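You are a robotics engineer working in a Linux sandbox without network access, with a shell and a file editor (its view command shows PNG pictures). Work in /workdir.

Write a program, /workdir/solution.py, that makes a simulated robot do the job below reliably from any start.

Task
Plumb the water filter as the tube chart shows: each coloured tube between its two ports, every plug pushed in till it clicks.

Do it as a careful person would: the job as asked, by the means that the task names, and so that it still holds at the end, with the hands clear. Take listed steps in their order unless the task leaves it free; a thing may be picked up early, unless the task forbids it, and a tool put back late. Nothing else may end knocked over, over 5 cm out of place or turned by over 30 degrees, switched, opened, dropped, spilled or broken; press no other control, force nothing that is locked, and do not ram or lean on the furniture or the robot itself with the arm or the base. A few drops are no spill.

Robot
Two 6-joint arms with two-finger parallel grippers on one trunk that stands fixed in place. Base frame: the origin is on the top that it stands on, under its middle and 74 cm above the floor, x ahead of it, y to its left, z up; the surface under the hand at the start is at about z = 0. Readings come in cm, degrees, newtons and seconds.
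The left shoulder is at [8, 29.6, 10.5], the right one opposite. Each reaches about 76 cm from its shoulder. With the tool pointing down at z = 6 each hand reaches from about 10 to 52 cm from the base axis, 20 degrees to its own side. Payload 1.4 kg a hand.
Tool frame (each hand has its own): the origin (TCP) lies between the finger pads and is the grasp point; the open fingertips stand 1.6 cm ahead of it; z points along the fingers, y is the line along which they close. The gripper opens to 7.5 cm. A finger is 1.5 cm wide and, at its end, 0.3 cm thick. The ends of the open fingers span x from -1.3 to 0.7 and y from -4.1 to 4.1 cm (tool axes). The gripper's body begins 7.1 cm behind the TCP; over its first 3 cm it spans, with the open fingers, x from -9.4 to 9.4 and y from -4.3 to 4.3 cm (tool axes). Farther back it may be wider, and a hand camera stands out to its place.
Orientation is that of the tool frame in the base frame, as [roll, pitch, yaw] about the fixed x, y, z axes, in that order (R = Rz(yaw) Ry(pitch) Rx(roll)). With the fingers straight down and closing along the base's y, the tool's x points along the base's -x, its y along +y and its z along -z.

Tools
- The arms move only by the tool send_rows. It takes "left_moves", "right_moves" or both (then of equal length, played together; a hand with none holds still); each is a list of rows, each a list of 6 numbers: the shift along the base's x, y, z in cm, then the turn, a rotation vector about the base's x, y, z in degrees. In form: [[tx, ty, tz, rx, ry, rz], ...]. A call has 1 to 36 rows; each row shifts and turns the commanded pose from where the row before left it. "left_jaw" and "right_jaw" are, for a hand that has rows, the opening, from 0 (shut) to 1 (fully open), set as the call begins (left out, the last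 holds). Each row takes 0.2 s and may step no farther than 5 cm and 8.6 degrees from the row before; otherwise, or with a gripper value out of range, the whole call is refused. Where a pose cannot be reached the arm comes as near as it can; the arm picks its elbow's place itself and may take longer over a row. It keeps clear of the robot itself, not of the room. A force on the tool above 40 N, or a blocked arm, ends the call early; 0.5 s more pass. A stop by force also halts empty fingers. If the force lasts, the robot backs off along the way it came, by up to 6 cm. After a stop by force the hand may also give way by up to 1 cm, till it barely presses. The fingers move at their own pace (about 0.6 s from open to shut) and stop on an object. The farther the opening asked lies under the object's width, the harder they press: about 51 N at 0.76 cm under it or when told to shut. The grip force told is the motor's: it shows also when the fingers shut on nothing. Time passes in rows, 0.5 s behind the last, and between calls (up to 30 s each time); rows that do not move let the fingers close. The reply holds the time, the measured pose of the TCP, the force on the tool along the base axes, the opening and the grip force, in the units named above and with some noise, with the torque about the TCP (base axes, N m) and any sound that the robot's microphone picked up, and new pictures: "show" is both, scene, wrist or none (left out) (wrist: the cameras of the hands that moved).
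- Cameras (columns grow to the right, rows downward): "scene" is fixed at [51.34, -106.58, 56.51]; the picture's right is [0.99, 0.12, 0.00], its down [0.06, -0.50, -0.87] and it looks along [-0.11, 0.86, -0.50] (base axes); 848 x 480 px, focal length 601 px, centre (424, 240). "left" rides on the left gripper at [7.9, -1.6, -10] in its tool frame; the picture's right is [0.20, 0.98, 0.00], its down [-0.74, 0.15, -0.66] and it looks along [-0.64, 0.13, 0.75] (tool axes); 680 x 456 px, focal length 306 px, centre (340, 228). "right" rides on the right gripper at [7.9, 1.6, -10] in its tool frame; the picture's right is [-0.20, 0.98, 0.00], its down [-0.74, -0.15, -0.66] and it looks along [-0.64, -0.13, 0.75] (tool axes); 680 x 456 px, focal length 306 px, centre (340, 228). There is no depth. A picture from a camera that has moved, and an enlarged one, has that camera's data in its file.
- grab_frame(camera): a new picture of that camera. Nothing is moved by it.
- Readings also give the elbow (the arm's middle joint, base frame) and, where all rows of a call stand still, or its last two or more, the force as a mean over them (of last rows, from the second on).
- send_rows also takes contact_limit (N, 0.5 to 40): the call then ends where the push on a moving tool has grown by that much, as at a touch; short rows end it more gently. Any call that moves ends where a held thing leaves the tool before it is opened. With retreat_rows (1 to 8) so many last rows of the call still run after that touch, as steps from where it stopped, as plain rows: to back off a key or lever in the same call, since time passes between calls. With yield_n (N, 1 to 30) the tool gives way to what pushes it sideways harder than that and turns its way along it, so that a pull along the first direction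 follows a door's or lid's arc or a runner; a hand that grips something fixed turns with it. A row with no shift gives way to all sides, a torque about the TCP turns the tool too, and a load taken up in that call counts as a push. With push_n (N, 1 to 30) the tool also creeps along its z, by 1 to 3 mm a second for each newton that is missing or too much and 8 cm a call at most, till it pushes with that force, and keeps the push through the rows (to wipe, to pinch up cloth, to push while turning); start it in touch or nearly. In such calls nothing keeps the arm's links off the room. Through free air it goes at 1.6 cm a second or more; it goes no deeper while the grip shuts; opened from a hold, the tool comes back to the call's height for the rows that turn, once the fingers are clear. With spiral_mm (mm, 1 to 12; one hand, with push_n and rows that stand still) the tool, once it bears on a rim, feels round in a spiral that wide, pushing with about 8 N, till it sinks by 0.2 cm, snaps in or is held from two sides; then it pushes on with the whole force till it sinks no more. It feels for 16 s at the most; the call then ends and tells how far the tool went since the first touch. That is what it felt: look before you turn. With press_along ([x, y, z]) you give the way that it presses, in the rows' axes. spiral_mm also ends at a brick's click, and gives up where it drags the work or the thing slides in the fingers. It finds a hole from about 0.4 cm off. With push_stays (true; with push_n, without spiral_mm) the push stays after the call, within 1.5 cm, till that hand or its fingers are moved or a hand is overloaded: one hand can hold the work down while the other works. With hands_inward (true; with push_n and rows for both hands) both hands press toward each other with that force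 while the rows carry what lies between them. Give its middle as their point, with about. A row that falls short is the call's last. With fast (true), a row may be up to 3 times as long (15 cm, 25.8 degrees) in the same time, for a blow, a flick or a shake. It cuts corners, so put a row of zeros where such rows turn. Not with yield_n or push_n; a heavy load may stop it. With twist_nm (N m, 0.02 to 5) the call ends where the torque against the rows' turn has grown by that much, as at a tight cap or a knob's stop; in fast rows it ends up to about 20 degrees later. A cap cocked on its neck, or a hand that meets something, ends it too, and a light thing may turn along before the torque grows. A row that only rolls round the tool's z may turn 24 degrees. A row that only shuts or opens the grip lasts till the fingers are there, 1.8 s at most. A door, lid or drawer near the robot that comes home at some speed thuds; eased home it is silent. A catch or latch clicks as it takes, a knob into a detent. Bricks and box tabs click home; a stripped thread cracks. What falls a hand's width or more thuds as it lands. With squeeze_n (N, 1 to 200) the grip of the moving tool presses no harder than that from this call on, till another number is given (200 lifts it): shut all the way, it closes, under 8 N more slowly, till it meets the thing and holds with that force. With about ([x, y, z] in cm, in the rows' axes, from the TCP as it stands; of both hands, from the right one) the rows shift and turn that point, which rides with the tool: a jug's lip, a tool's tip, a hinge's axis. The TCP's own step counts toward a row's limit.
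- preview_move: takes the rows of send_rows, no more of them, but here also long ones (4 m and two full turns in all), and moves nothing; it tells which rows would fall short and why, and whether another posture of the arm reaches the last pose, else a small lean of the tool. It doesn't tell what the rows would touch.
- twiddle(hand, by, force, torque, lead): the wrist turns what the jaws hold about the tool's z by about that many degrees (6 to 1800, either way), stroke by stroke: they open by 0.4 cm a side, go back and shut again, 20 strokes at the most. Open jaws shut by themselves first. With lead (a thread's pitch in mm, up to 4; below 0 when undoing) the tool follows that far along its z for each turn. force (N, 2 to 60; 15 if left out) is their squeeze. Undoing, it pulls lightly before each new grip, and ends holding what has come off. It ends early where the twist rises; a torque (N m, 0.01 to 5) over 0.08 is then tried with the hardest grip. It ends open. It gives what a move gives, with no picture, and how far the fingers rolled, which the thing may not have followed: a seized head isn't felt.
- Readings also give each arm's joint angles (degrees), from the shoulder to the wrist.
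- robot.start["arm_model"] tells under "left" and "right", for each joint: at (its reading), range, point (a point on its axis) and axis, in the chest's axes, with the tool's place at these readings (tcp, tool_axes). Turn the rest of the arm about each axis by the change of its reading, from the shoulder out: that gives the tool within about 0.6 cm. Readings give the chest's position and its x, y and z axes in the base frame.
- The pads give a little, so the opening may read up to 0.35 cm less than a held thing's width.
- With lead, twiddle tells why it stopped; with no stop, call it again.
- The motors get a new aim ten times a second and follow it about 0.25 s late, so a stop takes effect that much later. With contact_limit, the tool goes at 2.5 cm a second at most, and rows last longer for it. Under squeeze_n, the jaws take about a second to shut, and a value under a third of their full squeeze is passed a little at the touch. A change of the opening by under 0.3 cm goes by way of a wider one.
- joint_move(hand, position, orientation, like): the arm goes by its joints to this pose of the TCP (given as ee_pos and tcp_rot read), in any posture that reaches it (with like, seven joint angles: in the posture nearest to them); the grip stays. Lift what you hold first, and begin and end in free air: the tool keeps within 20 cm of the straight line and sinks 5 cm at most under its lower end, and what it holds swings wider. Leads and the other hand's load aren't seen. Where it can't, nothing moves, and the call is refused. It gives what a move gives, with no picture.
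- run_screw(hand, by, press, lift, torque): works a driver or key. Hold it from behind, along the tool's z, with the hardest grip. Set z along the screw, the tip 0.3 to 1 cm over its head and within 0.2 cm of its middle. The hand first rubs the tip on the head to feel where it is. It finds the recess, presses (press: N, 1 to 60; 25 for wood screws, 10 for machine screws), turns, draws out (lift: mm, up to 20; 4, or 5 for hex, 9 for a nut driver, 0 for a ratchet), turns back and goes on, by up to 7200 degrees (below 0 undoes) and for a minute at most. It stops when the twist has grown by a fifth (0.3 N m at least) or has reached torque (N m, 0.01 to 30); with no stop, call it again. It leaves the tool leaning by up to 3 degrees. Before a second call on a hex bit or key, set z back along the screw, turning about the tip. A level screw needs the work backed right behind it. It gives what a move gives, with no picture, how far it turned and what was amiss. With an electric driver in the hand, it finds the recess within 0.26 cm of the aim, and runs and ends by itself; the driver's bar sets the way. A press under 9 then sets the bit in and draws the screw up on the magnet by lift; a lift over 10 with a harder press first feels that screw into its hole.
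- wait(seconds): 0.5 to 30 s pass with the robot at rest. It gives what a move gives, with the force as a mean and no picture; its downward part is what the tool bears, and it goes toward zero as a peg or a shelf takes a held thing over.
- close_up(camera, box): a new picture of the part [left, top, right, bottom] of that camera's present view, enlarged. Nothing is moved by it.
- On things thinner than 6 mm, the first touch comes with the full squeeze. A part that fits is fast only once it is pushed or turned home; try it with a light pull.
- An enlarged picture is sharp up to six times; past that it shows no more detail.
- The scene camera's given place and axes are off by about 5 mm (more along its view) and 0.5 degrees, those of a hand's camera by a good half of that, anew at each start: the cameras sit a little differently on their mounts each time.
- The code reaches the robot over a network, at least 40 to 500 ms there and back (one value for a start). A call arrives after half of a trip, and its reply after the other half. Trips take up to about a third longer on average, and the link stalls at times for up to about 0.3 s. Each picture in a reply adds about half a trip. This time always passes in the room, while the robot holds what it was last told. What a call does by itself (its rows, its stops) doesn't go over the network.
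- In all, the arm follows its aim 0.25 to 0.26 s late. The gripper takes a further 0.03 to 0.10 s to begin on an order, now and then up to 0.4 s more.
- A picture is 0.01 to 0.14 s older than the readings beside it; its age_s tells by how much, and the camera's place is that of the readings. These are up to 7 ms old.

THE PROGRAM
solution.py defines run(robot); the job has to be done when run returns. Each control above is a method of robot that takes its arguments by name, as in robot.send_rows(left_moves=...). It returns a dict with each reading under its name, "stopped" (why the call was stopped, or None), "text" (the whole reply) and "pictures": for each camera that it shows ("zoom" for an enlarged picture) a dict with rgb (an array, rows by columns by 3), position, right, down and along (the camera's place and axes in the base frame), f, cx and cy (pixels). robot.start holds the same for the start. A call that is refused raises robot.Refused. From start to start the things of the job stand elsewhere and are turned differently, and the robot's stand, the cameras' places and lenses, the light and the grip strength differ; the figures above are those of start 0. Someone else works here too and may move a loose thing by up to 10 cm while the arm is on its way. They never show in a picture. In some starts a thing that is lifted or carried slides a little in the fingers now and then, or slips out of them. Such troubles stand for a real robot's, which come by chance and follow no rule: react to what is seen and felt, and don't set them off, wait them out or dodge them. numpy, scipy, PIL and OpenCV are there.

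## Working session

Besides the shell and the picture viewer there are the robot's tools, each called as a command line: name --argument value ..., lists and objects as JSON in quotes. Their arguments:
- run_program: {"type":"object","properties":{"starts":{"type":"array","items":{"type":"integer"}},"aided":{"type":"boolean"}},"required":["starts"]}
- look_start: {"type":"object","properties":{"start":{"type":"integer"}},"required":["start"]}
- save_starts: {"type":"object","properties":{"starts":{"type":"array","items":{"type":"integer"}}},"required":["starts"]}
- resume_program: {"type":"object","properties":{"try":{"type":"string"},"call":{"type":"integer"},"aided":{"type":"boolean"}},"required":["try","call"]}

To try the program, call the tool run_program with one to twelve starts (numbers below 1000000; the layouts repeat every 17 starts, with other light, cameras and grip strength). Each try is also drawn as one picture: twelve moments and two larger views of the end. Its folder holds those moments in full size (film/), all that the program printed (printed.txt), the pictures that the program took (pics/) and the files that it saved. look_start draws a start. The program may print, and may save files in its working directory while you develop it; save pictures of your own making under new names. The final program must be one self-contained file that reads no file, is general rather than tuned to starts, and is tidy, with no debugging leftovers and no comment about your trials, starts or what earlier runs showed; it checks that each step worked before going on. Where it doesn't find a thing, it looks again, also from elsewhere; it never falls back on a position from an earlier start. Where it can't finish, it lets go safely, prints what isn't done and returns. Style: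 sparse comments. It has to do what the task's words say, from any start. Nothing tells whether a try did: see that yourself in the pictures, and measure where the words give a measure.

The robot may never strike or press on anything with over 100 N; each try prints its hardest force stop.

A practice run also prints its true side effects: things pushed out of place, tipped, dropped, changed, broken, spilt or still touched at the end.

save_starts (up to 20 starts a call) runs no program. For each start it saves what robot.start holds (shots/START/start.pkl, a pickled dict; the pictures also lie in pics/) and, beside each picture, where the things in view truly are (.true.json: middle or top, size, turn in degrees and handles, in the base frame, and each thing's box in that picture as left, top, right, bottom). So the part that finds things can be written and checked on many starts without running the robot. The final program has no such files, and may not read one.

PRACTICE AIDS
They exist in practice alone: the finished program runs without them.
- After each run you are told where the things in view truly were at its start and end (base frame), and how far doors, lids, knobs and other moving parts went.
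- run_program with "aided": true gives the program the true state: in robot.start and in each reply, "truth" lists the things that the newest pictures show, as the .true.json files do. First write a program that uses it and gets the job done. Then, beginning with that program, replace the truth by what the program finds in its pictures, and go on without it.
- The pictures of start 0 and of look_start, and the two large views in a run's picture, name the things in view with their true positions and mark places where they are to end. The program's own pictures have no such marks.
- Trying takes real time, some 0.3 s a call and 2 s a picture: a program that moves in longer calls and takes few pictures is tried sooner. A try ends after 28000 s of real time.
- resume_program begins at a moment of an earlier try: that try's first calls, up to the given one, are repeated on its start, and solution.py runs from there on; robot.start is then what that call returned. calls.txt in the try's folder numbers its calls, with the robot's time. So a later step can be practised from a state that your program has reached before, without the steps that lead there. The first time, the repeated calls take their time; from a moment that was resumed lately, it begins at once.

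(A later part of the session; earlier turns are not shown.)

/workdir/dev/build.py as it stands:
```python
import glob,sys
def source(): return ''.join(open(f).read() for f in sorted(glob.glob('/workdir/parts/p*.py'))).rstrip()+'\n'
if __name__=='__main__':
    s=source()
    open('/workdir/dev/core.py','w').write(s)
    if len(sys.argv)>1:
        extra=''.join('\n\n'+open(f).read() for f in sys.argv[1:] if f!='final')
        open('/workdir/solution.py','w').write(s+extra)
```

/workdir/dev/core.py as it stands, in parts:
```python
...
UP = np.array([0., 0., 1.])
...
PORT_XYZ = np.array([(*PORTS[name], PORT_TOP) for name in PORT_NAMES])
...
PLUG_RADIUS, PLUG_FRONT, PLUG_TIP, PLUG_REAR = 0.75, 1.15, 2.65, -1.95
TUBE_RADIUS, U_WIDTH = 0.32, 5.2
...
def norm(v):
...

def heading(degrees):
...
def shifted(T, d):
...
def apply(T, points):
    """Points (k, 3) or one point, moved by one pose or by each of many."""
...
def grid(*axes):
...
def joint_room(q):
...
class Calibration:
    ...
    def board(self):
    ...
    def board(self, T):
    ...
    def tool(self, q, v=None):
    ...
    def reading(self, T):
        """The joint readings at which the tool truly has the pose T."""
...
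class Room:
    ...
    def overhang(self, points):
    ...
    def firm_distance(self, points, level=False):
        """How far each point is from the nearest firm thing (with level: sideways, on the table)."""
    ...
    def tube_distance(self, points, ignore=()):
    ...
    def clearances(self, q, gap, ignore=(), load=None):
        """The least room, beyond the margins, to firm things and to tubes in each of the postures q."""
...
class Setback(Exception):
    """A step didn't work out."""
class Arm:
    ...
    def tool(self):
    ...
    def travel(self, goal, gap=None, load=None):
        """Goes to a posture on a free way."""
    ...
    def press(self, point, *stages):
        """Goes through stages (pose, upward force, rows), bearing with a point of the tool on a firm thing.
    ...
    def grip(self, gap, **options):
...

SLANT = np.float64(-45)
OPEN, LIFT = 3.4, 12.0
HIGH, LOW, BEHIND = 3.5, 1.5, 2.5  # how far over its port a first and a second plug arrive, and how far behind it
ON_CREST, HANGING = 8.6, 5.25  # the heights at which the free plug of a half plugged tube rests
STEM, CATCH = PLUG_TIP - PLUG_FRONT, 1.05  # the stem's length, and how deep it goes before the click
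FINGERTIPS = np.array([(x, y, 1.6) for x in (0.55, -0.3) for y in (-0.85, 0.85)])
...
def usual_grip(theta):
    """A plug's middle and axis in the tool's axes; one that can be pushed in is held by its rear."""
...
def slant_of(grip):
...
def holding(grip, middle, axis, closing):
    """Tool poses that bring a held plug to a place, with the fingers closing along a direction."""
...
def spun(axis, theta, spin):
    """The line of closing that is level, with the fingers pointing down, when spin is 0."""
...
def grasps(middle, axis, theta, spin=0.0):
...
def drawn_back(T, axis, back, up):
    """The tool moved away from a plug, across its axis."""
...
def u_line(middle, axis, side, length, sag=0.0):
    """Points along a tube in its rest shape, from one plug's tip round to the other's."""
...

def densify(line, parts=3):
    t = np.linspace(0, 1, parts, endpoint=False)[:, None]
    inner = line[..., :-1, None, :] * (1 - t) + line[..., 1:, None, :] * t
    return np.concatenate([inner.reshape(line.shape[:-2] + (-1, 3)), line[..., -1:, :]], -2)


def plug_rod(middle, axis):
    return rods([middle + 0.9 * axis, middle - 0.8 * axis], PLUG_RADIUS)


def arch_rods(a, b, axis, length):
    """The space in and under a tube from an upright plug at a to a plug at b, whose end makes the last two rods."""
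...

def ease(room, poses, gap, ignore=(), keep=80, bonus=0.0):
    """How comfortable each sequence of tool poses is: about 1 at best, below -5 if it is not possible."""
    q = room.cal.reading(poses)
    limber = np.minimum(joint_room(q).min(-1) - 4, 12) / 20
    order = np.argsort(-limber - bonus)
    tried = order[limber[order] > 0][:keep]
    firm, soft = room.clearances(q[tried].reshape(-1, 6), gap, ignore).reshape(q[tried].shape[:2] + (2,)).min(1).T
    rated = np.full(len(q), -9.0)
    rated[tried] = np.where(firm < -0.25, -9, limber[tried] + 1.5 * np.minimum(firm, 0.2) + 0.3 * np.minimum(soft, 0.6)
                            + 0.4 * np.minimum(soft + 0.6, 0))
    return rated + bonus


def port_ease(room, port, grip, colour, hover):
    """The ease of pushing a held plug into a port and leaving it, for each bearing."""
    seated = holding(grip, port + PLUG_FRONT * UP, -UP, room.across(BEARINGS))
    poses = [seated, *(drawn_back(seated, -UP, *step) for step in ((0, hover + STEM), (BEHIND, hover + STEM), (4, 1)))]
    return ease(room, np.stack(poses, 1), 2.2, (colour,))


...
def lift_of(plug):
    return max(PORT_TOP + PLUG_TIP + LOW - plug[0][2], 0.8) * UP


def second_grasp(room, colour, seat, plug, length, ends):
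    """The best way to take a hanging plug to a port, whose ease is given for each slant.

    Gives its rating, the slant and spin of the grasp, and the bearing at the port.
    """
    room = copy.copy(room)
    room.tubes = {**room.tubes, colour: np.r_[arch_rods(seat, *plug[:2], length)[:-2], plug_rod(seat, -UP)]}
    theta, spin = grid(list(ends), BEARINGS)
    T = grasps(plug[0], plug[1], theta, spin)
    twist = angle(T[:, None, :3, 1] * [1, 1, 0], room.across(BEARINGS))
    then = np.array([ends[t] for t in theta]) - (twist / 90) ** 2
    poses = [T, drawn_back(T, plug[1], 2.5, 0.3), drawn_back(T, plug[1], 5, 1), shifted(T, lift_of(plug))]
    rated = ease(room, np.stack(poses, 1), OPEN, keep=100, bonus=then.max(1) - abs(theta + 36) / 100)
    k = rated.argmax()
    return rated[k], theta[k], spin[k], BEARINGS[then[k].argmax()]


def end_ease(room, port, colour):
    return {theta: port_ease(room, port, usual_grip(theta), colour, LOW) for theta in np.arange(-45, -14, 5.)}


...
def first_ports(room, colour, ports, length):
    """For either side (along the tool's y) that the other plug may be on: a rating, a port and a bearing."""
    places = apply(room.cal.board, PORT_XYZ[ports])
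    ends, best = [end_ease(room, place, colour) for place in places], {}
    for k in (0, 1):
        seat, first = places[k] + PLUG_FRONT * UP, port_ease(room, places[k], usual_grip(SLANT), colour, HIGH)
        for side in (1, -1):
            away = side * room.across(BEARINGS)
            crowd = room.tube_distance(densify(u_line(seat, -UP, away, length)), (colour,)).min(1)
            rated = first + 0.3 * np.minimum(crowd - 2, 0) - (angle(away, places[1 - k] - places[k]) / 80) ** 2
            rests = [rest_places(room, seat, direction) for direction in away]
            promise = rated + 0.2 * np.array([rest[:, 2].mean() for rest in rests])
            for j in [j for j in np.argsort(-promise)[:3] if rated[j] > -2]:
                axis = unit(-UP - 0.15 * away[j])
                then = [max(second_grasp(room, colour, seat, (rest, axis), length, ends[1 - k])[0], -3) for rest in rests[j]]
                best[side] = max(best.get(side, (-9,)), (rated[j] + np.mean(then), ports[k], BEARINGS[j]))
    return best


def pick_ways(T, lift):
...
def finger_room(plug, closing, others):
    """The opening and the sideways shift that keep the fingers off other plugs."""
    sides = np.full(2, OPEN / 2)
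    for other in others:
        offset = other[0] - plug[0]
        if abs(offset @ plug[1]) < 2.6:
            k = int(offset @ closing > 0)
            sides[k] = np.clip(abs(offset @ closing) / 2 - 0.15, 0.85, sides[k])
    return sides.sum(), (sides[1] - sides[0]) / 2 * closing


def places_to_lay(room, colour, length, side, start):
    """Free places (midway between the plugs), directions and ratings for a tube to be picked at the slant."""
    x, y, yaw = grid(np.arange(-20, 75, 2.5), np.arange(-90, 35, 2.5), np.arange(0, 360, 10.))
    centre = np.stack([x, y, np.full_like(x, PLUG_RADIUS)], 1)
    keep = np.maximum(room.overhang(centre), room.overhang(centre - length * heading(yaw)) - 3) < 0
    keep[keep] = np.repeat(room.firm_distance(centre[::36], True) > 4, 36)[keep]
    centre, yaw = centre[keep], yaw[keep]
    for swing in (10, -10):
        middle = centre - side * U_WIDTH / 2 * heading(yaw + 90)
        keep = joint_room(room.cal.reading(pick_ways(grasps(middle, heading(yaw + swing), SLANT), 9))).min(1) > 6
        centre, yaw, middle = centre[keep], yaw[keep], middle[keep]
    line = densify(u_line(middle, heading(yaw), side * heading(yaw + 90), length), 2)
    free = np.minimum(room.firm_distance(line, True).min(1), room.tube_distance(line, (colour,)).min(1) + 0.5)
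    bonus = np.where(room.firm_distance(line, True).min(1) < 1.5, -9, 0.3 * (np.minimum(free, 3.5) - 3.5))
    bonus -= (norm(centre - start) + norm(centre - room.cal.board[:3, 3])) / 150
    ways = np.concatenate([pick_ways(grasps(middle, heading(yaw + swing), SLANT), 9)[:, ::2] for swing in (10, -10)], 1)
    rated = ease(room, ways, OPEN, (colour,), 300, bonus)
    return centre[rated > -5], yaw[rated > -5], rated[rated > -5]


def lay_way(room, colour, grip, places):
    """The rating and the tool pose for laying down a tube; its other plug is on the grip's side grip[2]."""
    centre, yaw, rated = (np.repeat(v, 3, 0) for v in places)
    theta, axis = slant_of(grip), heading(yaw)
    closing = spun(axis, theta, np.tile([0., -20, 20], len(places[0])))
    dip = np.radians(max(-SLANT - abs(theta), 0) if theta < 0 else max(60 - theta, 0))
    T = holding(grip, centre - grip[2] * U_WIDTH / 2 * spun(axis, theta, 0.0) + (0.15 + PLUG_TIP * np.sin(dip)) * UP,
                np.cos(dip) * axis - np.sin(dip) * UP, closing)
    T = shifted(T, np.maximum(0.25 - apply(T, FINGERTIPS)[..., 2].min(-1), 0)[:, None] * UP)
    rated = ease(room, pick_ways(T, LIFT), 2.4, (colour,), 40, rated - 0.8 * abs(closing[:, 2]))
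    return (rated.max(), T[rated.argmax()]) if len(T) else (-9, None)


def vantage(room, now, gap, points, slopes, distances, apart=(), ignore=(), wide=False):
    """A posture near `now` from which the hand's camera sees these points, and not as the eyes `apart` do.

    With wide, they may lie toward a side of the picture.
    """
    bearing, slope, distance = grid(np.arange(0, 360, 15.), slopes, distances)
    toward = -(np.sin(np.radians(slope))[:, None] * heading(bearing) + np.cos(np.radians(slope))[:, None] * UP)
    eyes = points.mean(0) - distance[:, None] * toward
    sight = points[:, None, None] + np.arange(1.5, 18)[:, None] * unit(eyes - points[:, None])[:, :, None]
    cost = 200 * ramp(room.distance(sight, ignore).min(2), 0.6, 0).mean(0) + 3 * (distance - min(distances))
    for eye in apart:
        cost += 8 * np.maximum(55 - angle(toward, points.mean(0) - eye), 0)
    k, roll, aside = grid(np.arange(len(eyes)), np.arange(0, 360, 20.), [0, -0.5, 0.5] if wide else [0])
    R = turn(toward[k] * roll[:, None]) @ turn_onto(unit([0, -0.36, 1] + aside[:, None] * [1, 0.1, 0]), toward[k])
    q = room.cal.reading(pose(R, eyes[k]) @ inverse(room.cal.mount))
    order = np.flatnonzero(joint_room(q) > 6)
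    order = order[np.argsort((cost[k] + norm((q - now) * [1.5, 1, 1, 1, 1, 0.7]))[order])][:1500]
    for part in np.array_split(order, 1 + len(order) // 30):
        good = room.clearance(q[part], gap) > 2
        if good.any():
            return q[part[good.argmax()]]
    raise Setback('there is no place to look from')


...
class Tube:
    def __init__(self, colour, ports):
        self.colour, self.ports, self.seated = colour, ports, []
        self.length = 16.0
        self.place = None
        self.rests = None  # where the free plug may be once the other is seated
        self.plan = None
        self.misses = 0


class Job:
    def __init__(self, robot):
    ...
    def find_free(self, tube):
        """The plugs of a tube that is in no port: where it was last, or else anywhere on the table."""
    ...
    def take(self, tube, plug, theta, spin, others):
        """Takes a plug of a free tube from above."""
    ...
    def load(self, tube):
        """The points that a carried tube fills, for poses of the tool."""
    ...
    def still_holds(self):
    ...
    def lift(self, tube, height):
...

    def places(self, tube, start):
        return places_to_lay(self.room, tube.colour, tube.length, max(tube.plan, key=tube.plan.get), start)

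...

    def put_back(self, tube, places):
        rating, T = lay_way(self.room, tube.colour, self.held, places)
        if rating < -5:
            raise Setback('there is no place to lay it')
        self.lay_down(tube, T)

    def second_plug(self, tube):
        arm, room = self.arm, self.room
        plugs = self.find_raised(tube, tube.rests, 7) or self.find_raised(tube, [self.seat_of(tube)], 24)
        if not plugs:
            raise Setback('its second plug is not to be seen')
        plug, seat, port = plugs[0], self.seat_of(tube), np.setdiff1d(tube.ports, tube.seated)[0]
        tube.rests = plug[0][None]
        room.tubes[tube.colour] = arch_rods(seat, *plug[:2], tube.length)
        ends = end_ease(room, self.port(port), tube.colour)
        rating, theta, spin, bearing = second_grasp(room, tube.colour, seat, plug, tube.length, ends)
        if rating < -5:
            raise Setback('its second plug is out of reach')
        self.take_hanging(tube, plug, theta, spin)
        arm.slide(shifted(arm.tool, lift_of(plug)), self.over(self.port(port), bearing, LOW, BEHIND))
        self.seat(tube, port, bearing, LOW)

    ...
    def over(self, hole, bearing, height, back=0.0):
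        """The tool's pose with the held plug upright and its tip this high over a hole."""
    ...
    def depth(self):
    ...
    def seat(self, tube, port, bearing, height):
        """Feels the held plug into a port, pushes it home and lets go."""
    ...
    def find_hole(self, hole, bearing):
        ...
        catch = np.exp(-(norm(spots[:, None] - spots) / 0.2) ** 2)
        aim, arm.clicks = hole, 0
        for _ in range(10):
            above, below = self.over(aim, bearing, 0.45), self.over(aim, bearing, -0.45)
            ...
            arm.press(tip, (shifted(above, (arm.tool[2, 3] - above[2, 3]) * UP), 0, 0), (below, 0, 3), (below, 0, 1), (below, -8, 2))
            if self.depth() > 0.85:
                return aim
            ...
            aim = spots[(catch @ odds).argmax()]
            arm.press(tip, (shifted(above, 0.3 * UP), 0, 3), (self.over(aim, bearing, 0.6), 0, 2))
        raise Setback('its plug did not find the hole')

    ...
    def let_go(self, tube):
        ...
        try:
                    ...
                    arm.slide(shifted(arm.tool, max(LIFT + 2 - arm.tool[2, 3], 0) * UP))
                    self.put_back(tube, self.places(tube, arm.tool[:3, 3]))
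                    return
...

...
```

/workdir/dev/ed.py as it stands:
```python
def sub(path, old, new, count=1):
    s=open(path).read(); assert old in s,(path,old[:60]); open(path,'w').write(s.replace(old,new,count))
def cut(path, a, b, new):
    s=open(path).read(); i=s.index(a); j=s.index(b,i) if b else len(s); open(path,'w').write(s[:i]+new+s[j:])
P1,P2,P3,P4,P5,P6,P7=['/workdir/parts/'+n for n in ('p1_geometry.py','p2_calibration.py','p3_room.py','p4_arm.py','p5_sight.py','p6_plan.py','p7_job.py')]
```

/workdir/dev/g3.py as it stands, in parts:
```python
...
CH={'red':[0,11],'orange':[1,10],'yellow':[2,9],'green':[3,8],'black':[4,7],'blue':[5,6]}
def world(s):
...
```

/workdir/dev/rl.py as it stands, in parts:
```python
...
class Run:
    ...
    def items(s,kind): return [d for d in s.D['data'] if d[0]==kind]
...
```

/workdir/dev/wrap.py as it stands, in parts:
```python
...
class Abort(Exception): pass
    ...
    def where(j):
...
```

```bash
cd /workdir/dev; cat > /tmp/e1.py <<'E'
import sys; sys.path.insert(0,'/workdir/dev')
from ed import *
sub(P6,"HIGH, LOW, BEHIND = 3.5, 1.5, 2.5  # how far over its port a first and a second plug arrive, and how far behind it",
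 "FIRST, SECOND = (3.5, 3.9), (1.5, 3.0)  # how far over and behind its port a first and a second plug arrive")
cut(P6,"def ease(","def port_ease",'''def ease(room, poses, gap, ignore=(), enough=36, bonus=0.0):
    """How comfortable each sequence of tool poses is: about 1 at best, below -5 if it is not possible.

    The most promising ones are tried till enough are found.
    """
    q = room.cal.reading(poses)
    limber = np.minimum(joint_room(q).min(-1) - 4, 12) / 20
    order = np.argsort(-limber - bonus)
    order, rated = order[limber[order] > 0][:300], np.full(len(q), -9.0)
    for part in np.array_split(order, 1 + len(order) // 20):
        firm, soft = room.clearances(q[part].reshape(-1, 6), gap, ignore).reshape(q[part].shape[:2] + (2,)).min(1).T
        rated[part] = np.where(firm < -0.25, -9, limber[part] + 1.5 * np.minimum(firm, 0.2) + 0.3 * np.minimum(soft, 0.6)
                               + 0.4 * np.minimum(soft + 0.6, 0))
        if (rated > 0).sum() >= enough:
            break
    return rated + bonus


''')
sub(P6,"    poses = [seated, *(drawn_back(seated, -UP, *step) for step in ((0, hover + STEM), (BEHIND, hover + STEM), (4, 1)))]",
"    poses = [seated, *(drawn_back(seated, -UP, *step) for step in ((0, hover[0] + STEM), (hover[1], hover[0] + STEM), (4, 1)))]")
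sub(P6,"PLUG_TIP + LOW - plug","PLUG_TIP + SECOND[0] - plug")
sub(P6,"OPEN, keep=100, bonus=then","OPEN, enough=40, bonus=then")
sub(P6,"colour, LOW) for","colour, SECOND) for"); sub(P6,"colour, HIGH)","colour, FIRST)")
cut(P6,"    line = densify(u_line(middle, heading(yaw), side","def vantage",'''    line = densify(u_line(middle, heading(yaw), side * heading(yaw + 90), length), 2)
    firm = room.firm_distance(line, True).min(1)
    rated = 0.3 * (np.minimum(np.minimum(firm, room.tube_distance(line, (colour,)).min(1) + 0.5), 3.5) - 3.5)
    rated -= (norm(centre - start) + norm(centre - room.cal.board[:3, 3])) / 150
    picks = np.concatenate([pick_ways(grasps(middle, heading(yaw + swing), SLANT), 9)[:, ::2] for swing in (10, -10)], 1)
    return [values[firm > 1.5] for values in (centre, yaw, picks, rated)]


def lay_way(room, colour, grip, places):
    """The rating and the tool pose for laying down a tube; its other plug is on the grip's side grip[2]."""
    centre, yaw, picks, rated = (np.repeat(values, 3, 0) for values in places)
    theta, axis = slant_of(grip), heading(yaw)
    closing = spun(axis, theta, np.tile([0., -20, 20], len(places[0])))
    dip = np.radians(max(-SLANT - abs(theta), 0) if theta < 0 else max(60 - theta, 0))
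    T = holding(grip, centre - grip[2] * U_WIDTH / 2 * spun(axis, theta, 0.0) + (0.15 + PLUG_TIP * np.sin(dip)) * UP,
                np.cos(dip) * axis - np.sin(dip) * UP, closing)
    T = shifted(T, np.maximum(0.25 - apply(T, FINGERTIPS)[..., 2].min(-1), 0)[:, None] * UP)
    ways, rated = pick_ways(T, LIFT), rated - 0.8 * abs(closing[:, 2])
    keep = joint_room(room.cal.reading(ways)).min(1) > 4
    if not keep.any():
        return -9, None
    rated = ease(room, np.concatenate([ways[keep], picks[keep]], 1), 2.6, (colour,), 12, rated[keep])
    return rated.max(), T[keep][rated.argmax()]


def pick_options(room, colour, plugs):
    """Ways to take a plug of a free tube: rating, side of the other plug, plug, slant, spin and the other plugs."""
    options = []
    for plug in plugs:
        others = [other for other in plugs if other is not plug] or [(room.tubes[colour][:, :3].mean(0),)]
        for low, high in ((60, 95), (100, 115), (120, 135), (-130, -100), (-95, -75), (-70, -15), (SLANT, SLANT)):
            theta, spin = grid(np.arange(low, high + 1, 5.), np.arange(-180, 180, 7.5))
            T = grasps(plug[0], plug[1], theta, spin)
            askew = abs(T[:, 2, 1]) + np.maximum(T[:, 2, 2] + 0.3, 0)
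            bonus = -2 * askew - abs(abs(theta) - 90) / 150 + 0.1 * min(plug[2] - 0.6, 0)
            rated = ease(room, pick_ways(T, 9)[askew < 0.7], NARROW, (colour,), 5, bonus[askew < 0.7])
            if rated.size and rated.max() > -5:
                k = np.flatnonzero(askew < 0.7)[rated.argmax()]
                options.append((rated.max(), np.sign(T[k, :3, 1] @ (others[0][0] - plug[0])), plug, theta[k], spin[k], others))
    return sorted(options, key=lambda option: -option[0])


def turning_pick(room, colour, options, places):
    """The best of these ways to take a tube that lets it be laid at one of the places; or None."""
    best, choice = -5, None
    for option in options:
        if option[0] + 0.5 > best:
            rating = option[0] + lay_way(room, colour, (*usual_grip(option[3]), option[1]), places)[0]
            best, choice = (rating, option) if rating > best else (best, choice)
    return choice


''')
sub(P6,"OPEN, LIFT = 3.4, 12.0","OPEN, NARROW, LIFT = 3.4, 2.7, 12.0")
E
python3 /tmp/e1.py; python3 build.py; cat > g4.py <<'E'
from g3 import *
for s in (list(map(int,sys.argv[1:])) or sorted(W)):
    room,L=world(s); print('start',s)
    for c,ports in CH.items():
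        plugs=W[s][2][c][0]; t=time.time(); ln=L[c]
        opts=pick_options(room,c,plugs); t1=time.time()-t; t=time.time()
        P=places_to_lay(room,c,ln,1,plugs[0][0]); t2=time.time()-t; t=time.time()
        o=turning_pick(room,c,opts,P); t3=time.time()-t
        if o is None: print(' %-6s NONE'%c,[(p[0][:2],p[1][:2]) for p in plugs],[(round(o[0],2),o[3],o[4]) for o in opts])
        else:
            r,T=lay_way(room,c,(*usual_grip(o[3]),o[1]),P)
            print(' %-6s'%c,o[2][0][:2],'n%d pick %.2f th %d sp %d'%(len(opts),o[0],o[3],o[4]),'lay %.2f'%r,T[:2,3],'P%d %.1f %.1f %.1f'%(len(P[0]),t1,t2,t3))
        a,b=apply(room.cal.board,PORT_XYZ[ports])+1.15*UP; room.tubes[c]=arch_rods(a,b,-UP,ln)
E
export OMP_NUM_THREADS=1 OPENBLAS_NUM_THREADS=1; python3 -c "
import pickle;print(sorted(pickle.load(open('world.pkl','rb'))))"; time (python3 g4.py 0 2 5 6 > /tmp/a.txt & python3 g4.py 9 10 11 13 > /tmp/b.txt; wait); cat /tmp/a.txt /tmp/b.txt
```

```text
[0, 1, 2, 3, 5, 6, 9, 10, 11, 12, 13]
start 0
 red    [ 49.47 -45.05] n6 pick 0.95 th 110 sp 0 lay -1.08 [ 42.03 -56.05] P968 0.8 1.1 0.8
 orange [18.59  9.18] n8 pick 0.63 th 95 sp 0 lay -0.15 [20.04  9.56] P829 0.4 0.8 0.9
 yellow [ 40.03 -48.9 ] n6 pick 0.95 th 105 sp 0 lay -0.30 [ 49.69 -55.6 ] P793 0.2 0.4 0.3
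 green  [ -2.81 -14.15] n6 pick 1.00 th 90 sp 0 lay -0.39 [22.45  7.4 ] P761 0.3 0.3 0.2
 black  NONE [(array([ 62.93, -28.92]), array([-0.86,  0.51])), (array([ 60.03, -33.28]), array([-0.86,  0.52]))] [(np.float64(0.85), np.float64(125.0), np.float64(0.0)), (np.float64(0.19), np.float64(115.0), np.float64(-7.5)), (np.float64(0.1), np.float64(120.0), np.float64(-15.0)), (np.float64(-0.31), np.float64(115.0), np.float64(-22.5))]
 blue   [13.21  1.03] n10 pick 0.99 th -90 sp 0 lay 0.36 [ 23.44 -45.07] P1584 0.3 0.3 0.6
start 2
 red    [ 34.08 -53.22] n6 pick 0.96 th 105 sp 0 lay -0.27 [ 36.86 -63.81] P2246 0.2 0.8 0.6
 orange [48.96  1.37] n9 pick -0.13 th -100 sp 7 lay 0.00 [14.43 -5.29] P2119 0.3 0.8 0.8
 yellow [ 20.64 -51.61] n6 pick 0.97 th 90 sp 0 lay 0.44 [ 25.4  -55.07] P1995 0.3 0.9 0.5
 green  [17.02  2.06] n6 pick 0.96 th 95 sp 0 lay 0.02 [ 22.99 -55.05] P2072 0.2 0.6 0.8
 black  [ 52.11 -48.97] n10 pick 0.09 th -95 sp -15 lay 0.25 [ 39.12 -52.19] P1958 0.3 0.4 0.3
 blue   [32.09  0.78] n6 pick -0.29 th 85 sp 22 lay 0.46 [26.91 -0.04] P2969 0.2 0.4 0.4
start 5
 red    [ 32.07 -58.76] n6 pick 0.89 th 95 sp 0 lay 0.04 [12.09 -7.43] P2627 0.2 0.9 0.8
 orange [41.94  3.95] n5 pick 0.91 th 115 sp 0 lay -0.45 [17.88  9.58] P2443 0.1 0.8 0.3
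 yellow [ 19.87 -57.58] n6 pick 0.99 th 90 sp 0 lay 0.57 [ 26.56 -55.07] P2370 0.2 0.9 0.1
 green  [21.56  3.11] n6 pick 0.94 th 95 sp 0 lay 0.45 [24.59 -0.07] P2377 0.2 0.6 0.4
 black  [ 40.64 -58.27] n6 pick 0.94 th 105 sp 0 lay 0.17 [ 26.81 -54.98] P2366 0.2 0.4 0.2
 blue   [32.08  3.14] n6 pick 0.94 th 105 sp 0 lay 0.32 [24.31 -2.52] P3416 0.1 0.4 0.2
start 6
 red    NONE [(array([ 59.72, -37.96]), array([-0.4 ,  0.92])), (array([ 64.56, -35.89]), array([-0.39,  0.92]))] [(np.float64(0.75), np.float64(135.0), np.float64(0.0)), (np.float64(0.15), np.float64(115.0), np.float64(-15.0)), (np.float64(0.08), np.float64(135.0), np.float64(-15.0)), (np.float64(-0.48), np.float64(115.0), np.float64(-22.5))]
 orange [28.8  10.06] n13 pick 0.37 th 65 sp 7 lay 0.63 [ 31.69 -32.03] P1854 0.7 1.5 0.3
 yellow [ 51.46 -44.17] n6 pick -0.44 th 95 sp -22 lay -0.21 [ 42.22 -50.43] P1832 0.2 0.7 0.6
 green  [11.37 -7.83] n6 pick 0.96 th 95 sp 0 lay -0.37 [ 34.97 -33.5 ] P1754 0.2 0.5 0.5
 black  NONE [(array([ 69.74, -24.27]), array([-0.46,  0.89])), (array([ 10.51, -38.52]), array([-0.11, -0.99]))] [(np.float64(-1.04), np.float64(130.0), np.float64(-30.0))]
 blue   [21.82  4.62] n10 pick 0.95 th 70 sp 0 lay 0.61 [11.13  5.26] P2420 0.3 0.3 0.2
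start 9
 red    NONE [(array([ 59.01, -38.31]), array([-0.87,  0.5 ])), (array([ 61.18, -34.7 ]), array([-0.91,  0.42]))] [(np.float64(0.85), np.float64(125.0), np.float64(0.0)), (np.float64(0.46), np.float64(115.0), np.float64(-7.5)), (np.float64(0.33), np.float64(120.0), np.float64(0.0)), (np.float64(-0.2), np.float64(115.0), np.float64(-15.0))]
 orange [29.59 15.54] n5 pick -0.30 th 95 sp 22 lay 0.20 [ 29.52 -39.14] P1408 0.3 0.8 0.4
 yellow [ 50.52 -44.92] n10 pick 0.71 th -110 sp 0 lay 0.12 [ 24.51 -48.65] P1303 0.3 0.5 0.5
 green  [14.81 -0.21] n6 pick 0.97 th 90 sp 0 lay 0.24 [ 27.98 -35.87] P1283 0.2 0.4 0.2
 black  [ 69.33 -27.61] n4 pick -1.01 th -110 sp -30 lay -0.14 [ 19.63 -46.87] P1285 0.1 0.3 0.2
 blue   [21.59  6.76] n9 pick 0.83 th 100 sp 0 lay 0.15 [ 32.07 -41.58] P2055 0.3 0.3 0.3
start 10
 red    [ 33.28 -59.7 ] n6 pick 0.95 th 105 sp 0 lay -0.42 [ 31.6  -69.12] P2429 0.2 1.1 0.8
 orange [42.3   3.25] n9 pick 0.56 th -110 sp 0 lay -0.28 [ 17.18 -11.72] P2295 0.3 1.0 1.0
 yellow [ 13.67 -51.1 ] n6 pick 1.00 th 90 sp 0 lay 0.50 [ 29.06 -55.07] P2198 0.3 0.8 0.1
 green  [23.75  3.79] n6 pick 0.90 th 95 sp 0 lay -0.06 [ 0.41 -9.93] P2251 0.2 0.5 0.4
 black  [ 43.28 -58.02] n6 pick 0.95 th 110 sp 0 lay -0.15 [ 23.73 -66.93] P2167 0.1 0.5 0.3
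 blue   [28.52 -1.98] n7 pick 0.54 th 85 sp 7 lay 0.73 [24.41 -2.54] P3215 0.3 0.4 0.2
start 11
 red    NONE [(array([ 56.25, -42.86]), array([-0.82,  0.57])), (array([ 59.12, -38.54]), array([-0.83,  0.56]))] [(np.float64(0.91), np.float64(115.0), np.float64(0.0)), (np.float64(0.88), np.float64(120.0), np.float64(0.0)), (np.float64(0.41), np.float64(115.0), np.float64(-7.5))]
 orange [29.02 12.02] n7 pick 0.12 th 95 sp 15 lay 0.13 [ 32.02 -39.14] P1459 0.4 0.5 0.2
 yellow [ 32.26 -52.18] n6 pick 0.96 th 95 sp 0 lay 0.41 [ 33.03 -38.3 ] P1379 0.2 0.7 0.3
 green  [12.23 -4.3 ] n5 pick 0.96 th 95 sp 0 lay 0.16 [ 33.03 -38.3 ] P1388 0.2 0.4 0.2
 black  NONE [(array([ 62.9 , -31.79]), array([-0.86,  0.5 ])), (array([ 65.55, -27.24]), array([-0.86,  0.51]))] [(np.float64(0.53), np.float64(125.0), np.float64(-7.5)), (np.float64(0.01), np.float64(130.0), np.float64(-7.5)), (np.float64(-0.29), np.float64(115.0), np.float64(-22.5)), (np.float64(-0.79), np.float64(115.0), np.float64(-30.0))]
 blue   [13.66  4.33] n7 pick 0.91 th 95 sp 0 lay 0.16 [ 32.02 -39.14] P2142 0.2 0.3 0.5
start 13
 red    NONE [(array([ 57.28, -35.13]), array([-0.74,  0.68])), (array([ 60.79, -31.21]), array([-0.73,  0.68]))] [(np.float64(0.63), np.float64(115.0), np.float64(0.0)), (np.float64(0.33), np.float64(120.0), np.float64(-7.5)), (np.float64(0.15), np.float64(115.0), np.float64(-15.0)), (np.float64(0.15), np.float64(120.0), np.float64(-7.5))]
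 orange [24.97 11.14] n11 pick 0.39 th -95 sp 7 lay 0.14 [ 32.03 -28.51] P1270 0.3 0.6 0.5
 yellow [ 40.1  -36.57] n6 pick 0.75 th 95 sp 0 lay -0.15 [ 32.13 -28.24] P1221 0.2 0.4 0.2
 green  [  7.18 -12.95] n9 pick 0.54 th -95 sp 0 lay 0.23 [ 32.03 -28.51] P1234 0.3 0.6 1.2
 black  NONE [(array([ 68.95, -21.79]), array([-0.69,  0.72])), (array([ 65.19, -25.37]), array([-0.68,  0.73]))] [(np.float64(-0.68), np.float64(110.0), np.float64(-30.0)), (np.float64(-0.8), np.float64(130.0), np.float64(-30.0))]
 blue   [19.83  8.42] n9 pick 0.68 th -100 sp 0 lay 0.09 [ 34.71 -34.43] P1797 0.5 0.7 1.2
real	0m36.911s
user	0m57.952s
sys	0m9.480s
```

```bash
cd /workdir/dev; cat > /tmp/e1.py <<'E'
import sys; sys.path.insert(0,'/workdir/dev')
from ed import *
cut(P6,"def places_to_lay","    line = densify(u_line(middle, heading(yaw), side",'''def places_to_lay(room, colour, length, side, start, theta):
    """Free places (midway between the plugs), directions, tool poses and ratings for a tube to be picked at a slant."""
    x, y, yaw = grid(np.arange(-20, 75, 2.5), np.arange(-90, 35, 2.5), np.arange(0, 360, 10.))
    centre = np.stack([x, y, np.full_like(x, PLUG_RADIUS)], 1)
    keep = np.maximum(room.overhang(centre), room.overhang(centre - length * heading(yaw)) - 3) < 0
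    keep[keep] = np.repeat(room.firm_distance(centre[::36], True) > 4, 36)[keep]
    centre, yaw = centre[keep], yaw[keep]
    for swing in (10, -10):
        middle = centre - side * U_WIDTH / 2 * heading(yaw + 90)
        room_left = joint_room(room.cal.reading(pick_ways(grasps(middle, heading(yaw + swing), theta), 9))).min(1)
        keep = room_left > (6 if theta == SLANT else 20)
        centre, yaw, middle = centre[keep], yaw[keep], middle[keep]
''')
sub(P6,"heading(yaw + swing), SLANT), 9)[:, ::2] for swing in (10, -10)], 1)\n    return [values[firm > 1.5] for values in (centre, yaw, picks, rated)]",
"heading(yaw + swing), theta), 9)[:, ::2] for swing in (10, -10)], 1)\n    return [values[firm > 1.5] for values in (centre, yaw, picks, rated - (theta != SLANT))]")
sub(P6,"sides = np.full(2, OPEN / 2)","sides = np.full(2, (OPEN if abs(closing[2]) < 0.2 else NARROW) / 2)")
cut(P7,"    def places(self","    def put_back",'''    def places(self, tube, start, anyhow):
        """Where a tube may be laid to be picked at the slant, or (with anyhow) else from straight above."""
        side = max(tube.plan, key=tube.plan.get)
        places = [places_to_lay(self.room, tube.colour, tube.length, side, start, theta) for theta in (SLANT, PLUMB)[:1 + anyhow]]
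        return [np.concatenate(values) for values in zip(*places)]

    def first_plug(self, tube):
        """Takes a plug of a free tube to its port, or else lays the tube so that this can be done."""
        plugs = self.find_free(tube)
        tube.plan = tube.plan or first_ports(self.room, tube.colour, tube.ports, tube.length)
        if not tube.plan:
            raise Setback('its ports are out of reach')
        options, top = pick_options(self.room, tube.colour, plugs), max(tube.plan.values())[0]
        for rating, side, plug, theta, spin, others in options:
            if theta == SLANT and abs(spin) < 10 and rating > -0.3 and tube.plan.get(side, (-9,))[0] > top - 0.3 - 0.15 * tube.turns:
                self.take(tube, plug, theta, spin, others)
                self.lift(tube, 9)
                _, port, bearing = tube.plan[side]
                self.arm.travel(self.cal.reading(self.over(self.port(port), bearing, *FIRST)), load=self.load(tube))
                self.seat(tube, port, bearing, FIRST[0])
                return
        places = self.places(tube, tube.place, tube.turns % 2 == 0)
        option = turning_pick(self.room, tube.colour, options, places)
        if option is None:
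            raise Setback('it lies out of reach')
        self.take(tube, *option[2:])
        self.lift(tube, LIFT)
        self.put_back(tube, places)
        tube.turns += 1

''')
sub(P7,"self.misses = 0\n\n\nclass Job","self.misses = self.turns = 0\n\n\nclass Job")
sub(P7,"self.places(tube, arm.tool[:3, 3])","self.places(tube, arm.tool[:3, 3], True)")
sub(P7,"bearing, LOW, BEHIND))\n        self.seat(tube, port, bearing, LOW)","bearing, *SECOND))\n        self.seat(tube, port, bearing, SECOND[0])")
sub(P6,"SLANT = np.float64(-45)","SLANT, PLUMB = np.float64(-45), np.float64(90)")
sub(P7,"""        aim, arm.clicks = hole, 0
""","""        aim, arm.clicks, pokes = hole, 0, []
""")
cut(P7,"            if self.depth() > 0.85:","            arm.press(tip, (shifted(above, 0.3","""            pokes.append((self.depth(), aim))
            rim = min(poke[0] for poke in pokes)
            if self.depth() > min(0.7, rim + 0.5):
                return aim
            self.still_holds()
            odds *= 1 - 0.9 * np.exp(-(norm((spots - apply(arm.tool, tip) - 0.15 * ahead)[:, :2]) / 0.19) ** 4)
            aim = pokes[0][1] if len(pokes) == 2 and pokes[0][0] > rim + 0.5 else spots[(catch @ odds).argmax()]
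""")
E
python3 /tmp/e1.py; python3 build.py; sed -i 's/P=places_to_lay(room,c,ln,1,plugs\[0\]\[0\]);/P=[np.concatenate(v) for v in zip(*[places_to_lay(room,c,ln,1,plugs[0][0],th) for th in (SLANT,PLUMB)])];/' g4.py
export OMP_NUM_THREADS=1 OPENBLAS_NUM_THREADS=1; time (python3 g4.py 0 1 3 6 > /tmp/a.txt & python3 g4.py 9 12 11 13 > /tmp/b.txt; wait); cat /tmp/a.txt /tmp/b.txt | grep -E 'start|NONE|red|black'
```

```text
start 0
start 9Traceback (most recent call last):
  File "/workdir/dev/g4.py", line 7, in <module>
    P=[np.concatenate(v) for v in zip(*[places_to_lay(room,c,ln,1,plugs[0][0],th) for th in (SLANT,PLUMB)])]; t2=time.time()-t; t=time.time()
                                        ~~~~~~~~~~~~~^^^^^^^^^^^^^^^^^^^^^^^^^^^^
  File "/workdir/dev/core.py", line 1260, in places_to_lay
    line = densify(u_line(middle, heading(yaw), side * heading(yaw + 90), length), 2)
  File "/workdir/dev/core.py", line 1123, in densify
    return np.concatenate([inner.reshape(line.shape[:-2] + (-1, 3)), line[..., -1:, :]], -2)
                           ~~~~~~~~~~~~~^^^^^^^^^^^^^^^^^^^^^^^^^^^
ValueError: cannot reshape array of size 0 into shape (0,newaxis,3)
Traceback (most recent call last):
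  File "/workdir/dev/g4.py", line 7, in <module>
    P=[np.concatenate(v) for v in zip(*[places_to_lay(room,c,ln,1,plugs[0][0],th) for th in (SLANT,PLUMB)])]; t2=time.time()-t; t=time.time()
                                        ~~~~~~~~~~~~~^^^^^^^^^^^^^^^^^^^^^^^^^^^^
  File "/workdir/dev/core.py", line 1260, in places_to_lay
    line = densify(u_line(middle, heading(yaw), side * heading(yaw + 90), length), 2)
  File "/workdir/dev/core.py", line 1123, in densify
    return np.concatenate([inner.reshape(line.shape[:-2] + (-1, 3)), line[..., -1:, :]], -2)
                           ~~~~~~~~~~~~~^^^^^^^^^^^^^^^^^^^^^^^^^^^
ValueError: cannot reshape array of size 0 into shape (0,newaxis,3)

real	0m1.770s
user	0m2.300s
sys	0m1.134s
```

```bash
cd /workdir/dev; cat > /tmp/e1.py <<'E'
import sys; sys.path.insert(0,'/workdir/dev')
from ed import *
sub(P6,"""        room_left = joint_room(room.cal.reading(pick_ways(grasps(middle, heading(yaw + swing), theta), 9))).min(1)
        keep = room_left > (6 if theta == SLANT else 20)
""","""        q = room.cal.reading(pick_ways(grasps(middle, heading(yaw + swing), theta), 9))
        keep = (joint_room(q).min(1) > 6) & ((theta == SLANT) | (abs(q[:, 0, 5]) < 70))
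""")
cut(P6,"def densify","def plug_rod",'''def densify(line, parts=3):
    steps = np.arange((line.shape[-2] - 1) * parts + 1) / parts
    return np.maximum(1 - abs(steps[:, None] - np.arange(line.shape[-2])), 0) @ line


''')
E
python3 /tmp/e1.py; python3 build.py
export OMP_NUM_THREADS=1 OPENBLAS_NUM_THREADS=1; time (python3 g4.py 0 1 3 6 > /tmp/a.txt & python3 g4.py 9 12 11 13 > /tmp/b.txt; wait); cat /tmp/a.txt /tmp/b.txt | grep -E 'start|NONE|red|black'
python3 - <<'E'
from g3 import *
room,L=world(2); room.table[:,2]+=100
P=places_to_lay(room,'red',15,1,np.zeros(3),SLANT); print([p.shape for p in P]); print(lay_way(room,'red',(*usual_grip(PLUMB),1),P))
E
```

```text
start 0
 red    [ 49.47 -45.05] n6 pick 0.95 th 110 sp 0 lay -0.37 [ 20.6 -49.3] P1232 0.4 0.9 0.7
 black  [ 60.03 -33.28] n4 pick 0.85 th 125 sp 0 lay -0.50 [ 13.24 -46.99] P986 0.2 0.8 0.3
start 1
 red    [ 38.28 -56.43] n10 pick 0.55 th -95 sp 0 lay 0.05 [ 29.39 -66.25] P3535 0.5 1.5 4.1
 black  [ 49.84 -56.58] n11 pick 0.10 th -95 sp -15 lay 0.17 [ 29.62 -54.58] P3199 0.4 1.2 1.4
start 3
 red    [ 61.13 -34.1 ] n5 pick 0.78 th 135 sp 0 lay -0.34 [ 31.56 -37.81] P1843 0.1 0.9 0.5
 black  [ 66.79 -25.7 ] n3 pick 0.60 th 135 sp 0 lay -0.40 [ 31.56 -37.81] P1702 0.1 0.4 0.1
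start 6
 red    [ 59.72 -37.96] n4 pick 0.75 th 135 sp 0 lay -0.56 [ 27.58 -28.66] P2783 0.2 1.1 0.5
 black  [ 69.74 -24.27] n1 pick -1.04 th 130 sp -30 lay -0.61 [ 31.6  -25.37] P2475 0.1 0.5 0.1
start 9
 red    [ 61.18 -34.7 ] n4 pick 0.85 th 125 sp 0 lay -0.35 [ 31.26 -37.67] P1983 0.4 1.2 0.6
 black  [ 65.71 -29.86] n4 pick -0.26 th 135 sp -15 lay -0.40 [ 27.58 -41.16] P1848 0.3 0.7 0.5
start 12
 red    [ 33.48 -54.26] n6 pick 0.92 th 95 sp 0 lay 0.34 [ 29.15 -55.04] P3302 0.4 1.5 0.8
 black  [ 46.79 -54.17] n8 pick 0.88 th 120 sp 0 lay -0.38 [ 22.04 -60.1 ] P2990 0.2 1.3 1.0
start 11
 red    [ 56.25 -42.86] n3 pick 0.91 th 115 sp 0 lay -0.37 [ 23.04 -34.25] P2328 0.3 1.5 0.6
 black  [ 62.9  -31.79] n4 pick 0.53 th 125 sp -7 lay -0.36 [ 25.17 -33.76] P2045 0.1 0.6 0.4
start 13
 red    [ 57.28 -35.13] n4 pick 0.63 th 115 sp 0 lay -0.64 [ 22.77 -31.38] P1812 0.2 0.9 0.8
 black  [ 65.19 -25.37] n2 pick -0.68 th 110 sp -30 lay -0.62 [ 27.82 -28.95] P1613 0.1 0.4 0.2
[(0, 3), (0,), (0, 4, 4, 4), (0,)]
(-9, None)
real	1m3.614s
user	1m45.690s
sys	0m11.970s
```

```bash
cd /workdir/runs; for d in 022_*; do echo $d $(stat -c '%y' $d/pics/000_scene.png $d/log.txt $d/film.png | cut -c12-19); done; ls -la --time-style=full-iso 022_start2/*.pkl | head -3 | cut -c30-; for d in 022_*; do stat -c '%y' $d/state_16.pkl | cut -c12-19; done; cut -c1-200 022_start5/log.txt | grep -vE 'travel|follow_filter|settle' | sed -n 9,200p
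```

```text
022_start2 00:00:00 23:19:06 00:00:00
022_start5 00:00:00 23:11:18 00:00:00
022_start6 00:00:00 23:07:51 00:00:00
022_start9 00:00:00 23:07:34 00:00:00
632 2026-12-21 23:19:06.604611542 +0000 022_start2/data.pkl
909 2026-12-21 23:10:42.676594175 +0000 022_start2/state_104.pkl
931 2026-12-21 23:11:52.597267308 +0000 022_start2/state_125.pkl
23:05:46
23:05:42
23:05:45
23:05:45
  16   36  == step red [] cpu 36 real 106
  16   36  > find_free (red)
  18   70   < lying_plugs  = (([ 37.17 -58.82   0.75] [0.01 1.   0.  ] 0.90) ([ 31.92 -58.75   0.75] [-0.  1.  0.] 0.82)) [34.4, -57.5, 0.8] y3 t90 [39.6, -57.5, 0.8] y175 t90 [0.5s]
  18   70  < find_free  = (([ 37.17 -58.82   0.75] [0.01 1.   0.  ] 0.90) ([ 31.92 -58.75   0.75] [-0.  1.  0.] 0.82))  [0.8s]
  18   70  < first_ports  = {1:(2.66 0 10.00) -1:(2.88 11 0.00)}  [4.1s]
  18   70  > let_go (red)
  19   82   < grip (3.00) = 2.97  
  19   82  == step red [] cpu 46 real 152
  19   82  > find_free (red)
  21   84   < lying_plugs  = (([ 37.23 -58.84   0.75] [0.01 1.   0.  ] 0.85) ([ 31.97 -58.74   0.75] [-0.01  1.    0.  ] 0.78)) [34.4, -57.5, 0.8] y3 t90 [39.6, -57.5, 0.8] y175 t90 [0.7s]
  21   84  < find_free  = (([ 37.23 -58.84   0.75] [0.01 1.   0.  ] 0.85) ([ 31.97 -58.74   0.75] [-0.01  1.    0.  ] 0.78))  [0.9s]
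  21   84  > let_go (red)
  22   90   < grip (3.00) = 2.97  
  22   90  > inspect ()
  26   98  == step red [] cpu 51 real 175
  26   98  > find_free (red)
  28  102   < lying_plugs  = (([ 37.25 -58.94   0.75] [0.01 1.   0.  ] 0.92) ([ 32.02 -58.85   0.75] [0.01 1.   0.  ] 0.90)) [34.4, -57.5, 0.8] y3 t90 [39.6, -57.5, 0.8] y175 t90 [0.6s]
  28  102   > find_raised (red ([ 37.25 -58.94   0.75]) 14 (.))
  30  107    < raised_plugs  = (([ 37.27 -58.45   1.  ] [ 0.01  1.   -0.02] 0.88) ([ 32.09 -58.51   0.97] [ 0.   1.  -0.1] 0.67)) [34.4, -57.5, 0.8] y3 t90 [39.6, -57.5, 0.8] y175 t90 [1.5s]
  30  107   < find_raised  = (([ 37.27 -58.45   1.  ] [ 0.01  1.   -0.02] 0.88) ([ 32.09 -58.51   0.97] [ 0.   1.  -0.1] 0.67))  [1.7s]
  30  107  < find_free  = (([ 37.27 -58.45   1.  ] [ 0.01  1.   -0.02] 0.88) ([ 32.09 -58.51   0.97] [ 0.   1.  -0.1] 0.67))  [2.6s]
  30  107  > take (red ([ 32.09 -58.51   0.97] [ 0.   1.  -0.1] 0.67) 100.00 0.00 (([ 37.27 -58.45   1.  ] [ 0.01  1.   -0.02] 0.88)))
  32  116   confirm ([ 32.23 -58.42   0.96] [ 0.   1.  -0.1] [0.74]) from ([ 32.09 -58.51   0.97] [ 0.   1.  -0.1]) [34.4, -57.5, 0.8] y3 t90 [39.6, -57.5, 0.8] y175 t90
  36  122   < grip (0) = 1.33  
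  36  122  > lift (red 12.00)
  37  125  > lay_down (red [ 31.88 -66.35   2.11])
  41  137   < grip (2.60) = 2.61  
  42  138  == step red [] cpu 56 real 231
  42  138  > find_free (red)
  44  141   < lying_plugs  = (([ 32.69 -66.25   0.75] [-0.59 -0.81  0.  ] 0.93) ([ 27.2  -60.98   0.75] [-0.74 -0.67  0.  ] 0.92)) [34.6, -66.2, 0.8] y-20 t87 [29.1, -60.9, 0.7] y-48 t90 
  44  141   > find_raised (red ([ 32.69 -66.25   0.75]) 14 (.))
  46  146    < raised_plugs  = (([ 32.54 -66.26   0.98] [-0.56 -0.82 -0.07] 0.88)) [34.6, -66.2, 0.8] y-20 t87 [29.1, -60.9, 0.7] y-48 t90 [2.8s]
  46  146   < find_raised  = (([ 32.54 -66.26   0.98] [-0.56 -0.82 -0.07] 0.88))  [3.1s]
  46  146  < find_free  = (([ 32.54 -66.26   0.98] [-0.56 -0.82 -0.07] 0.88))  [3.7s]
  46  146  > take (red ([ 32.54 -66.26   0.98] [-0.56 -0.82 -0.07] 0.88) -45.00 0.00 (([ 32.29 -66.63   0.95])))
  48  154   confirm ([ 32.55 -66.39   0.98] [-0.59 -0.8  -0.07] [0.37]) from ([ 32.54 -66.26   0.98] [-0.56 -0.82 -0.07]) [34.6, -66.2, 0.8] y-20 t87 [29.1, -60.9, 0.7] y-48 t90
  51  159   < grip (0) = 1.36  
  51  159  > lift (red 9)
  53  167  > seat (red 11 0.00 3.50)
  54  167   < sight_hole (red 11) = [ 43.4  -18.29   6.1 ] off [0. 0. 0.] 
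  55  167   < held_plug  = (([-0.34 -0.01  1.45] [-0.73  0.01  0.68]) 0.63) from [-0.33  0.    1.46] th -44.9 -> -46.8 [45.4, -20.6, 12.0] y73 t2 [41.6, -19.0, 10.2] y72 t11 
  58  174   < depth  = 0.14 f -0.01 s 0.04 F [0.3, -0.77, 9.57] T [-0.01, 0.02, 0.0] w 1.32 
  62  182   < depth  = 0.11 f -0.06 s 0.22 F [1.01, -0.38, 9.07] T [0.04, 0.01, -0.02] w 1.32 
  66  189   < depth  = 0.14 f -0.23 s 0.14 F [-1.05, 0.04, 8.54] T [0.01, 0.01, 0.0] w 1.32 
  68  194   < depth  = 0.84 f -0.44 s -0.13 F [-0.3, 1.38, 5.97] T [0.08, -0.02, -0.01] w 1.32 
  72  201   < depth  = 0.13 f 0.02 s 0.10 F [-1.17, 0.05, 8.15] T [0.06, 0.01, -0.01] w 1.32 
  75  207   < depth  = 0.14 f -0.01 s -0.17 F [-0.03, 0.07, 9.12] T [0.03, 0.03, -0.02] w 1.32 
  79  215   < depth  = 0.95 f -0.43 s -0.09 F [1.2, 0.11, 7.93] T [0.03, 0.02, 0.04] w 1.32 
  80  216       !  ['heard: snap'] F [1.3, -0.2, 21.5] at [45.11, -19.51, 8.73]
  80  216    < depth  = 2.03 f -0.62 s -0.14 F [1.02, 0.6, 21.54] T [0.19, 0.01, 0.0] w 1.32 
  81  219    < depth  = 0.93 f -0.07 s -0.15 F [0.3, -2.69, -2.48] T [-0.2, 0.08, 0.02] w 1.32 
  82  220   < push_home  = None  
  83  222   < grip (3.00) = 3.01  
  84  224  == step red [np.int64(11)] cpu 62 real 349
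  84  224  > find_raised (red [[ 39.11 -17.91   8.6 ]] 7)
  88  230   < raised_plugs  = (([ 39.27 -17.62   8.47] [ 0.12 -0.17 -0.98] 0.75)) [45.5, -17.8, 6.9] y74 t1 [41.6, -17.1, 8.3] y74 t10 [1.3s]
  88  230  < find_raised  = (([ 39.27 -17.62   8.47] [ 0.12 -0.17 -0.98] 0.75))  [1.9s]
  88  230  second_grasp (1.92 -25.00 180.00 230.00)
  88  230  > take_hanging (red ([ 39.27 -17.62   8.47] [ 0.12 -0.17 -0.98] 0.75) -25.00 180.00)
  91  244   confirm ([ 39.52 -17.82   8.54] [ 0.12 -0.17 -0.98] [0.57]) from ([ 39.27 -17.62   8.47] [ 0.12 -0.17 -0.98]) [45.5, -17.8, 6.9] y74 t1 [41.6, -17.1, 8.3] y74 t10
  95  252   < grip (0) = 1.31  
  96  255  > seat (red 0 230.00 1.50)
  97  255   < sight_hole (red 0) = [ 30.44 -10.52   6.1 ] off [-0.06  0.04  0.  ] 
  98  255   < held_plug  = (([-0.08  0.01  1.48] [-0.46 -0.01  0.89]) 0.81) from [-0.25 -0.    1.39] th -25.3 -> -27.4 [45.5, -17.8, 6.9] y74 t1 [31.2, -8.5, 9.9] y84 t2 [0.5s]
 102  264   < depth  = 1.07 f -0.14 s 0.05 F [1.07, -0.08, 4.5] T [-0.05, -0.04, -0.02] w 1.3 
 103  266       !  ['heard: snap'] F [1.8, 0.4, 18.7] at [30.31, -7.98, 7.93]
 103  266    < depth  = 2.06 f -0.41 s -0.03 F [1.39, 2.24, 18.87] T [-0.09, -0.1, -0.03] w 1.3 
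 104  268    < depth  = 1.39 f 0.13 s 0.07 F [-0.45, 0.69, -4.91] T [0.05, 0.1, -0.02] w 1.3 
 105  269   < push_home  = None  
 106  271   < grip (3.00) = 3.05  
 107  273  == step orange [] cpu 67 real 407
 107  273  > find_free (orange)
 109  276   < lying_plugs  = (([47.43  3.66  0.75] [ 0.02 -1.    0.  ] 0.96) ([42.2   3.38  0.75] [ 0.01 -1.    0.  ] 0.95)) [44.1, 3.7, 0.8] y171 t90 [49.3, 3.8, 0.8] y12 t90 
 109  276  < find_free  = (([47.43  3.66  0.75] [ 0.02 -1.    0.  ] 0.96) ([42.2   3.38  0.75] [ 0.01 -1.    0.  ] 0.95))  [0.7s]
 109  276  < first_ports  = {1:(2.84 1 0.00) -1:(2.25 10 0.00)}  [4.2s]
 109  276  > let_go (orange)
 110  285   < grip (3.00) = 3.05  
 110  285  == step orange [] cpu 75 real 423
 110  285  > find_free (orange)
 112  287   < lying_plugs  = (([47.42  3.52  0.75] [ 0.03 -1.    0.  ] 0.97) ([42.19  3.4   0.75] [ 0.04 -1.    0.  ] 0.94)) [44.1, 3.7, 0.8] y171 t90 [49.3, 3.8, 0.8] y12 t90 [0.5s]
 112  287  < find_free  = (([47.42  3.52  0.75] [ 0.03 -1.    0.  ] 0.97) ([42.19  3.4   0.75] [ 0.04 -1.    0.  ] 0.94))  [0.6s]
 112  287  > let_go (orange)
 113  291   < grip (3.00) = 3.05  
 113  291  > inspect ()
 117  299  == step orange [] cpu 79 real 441
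```

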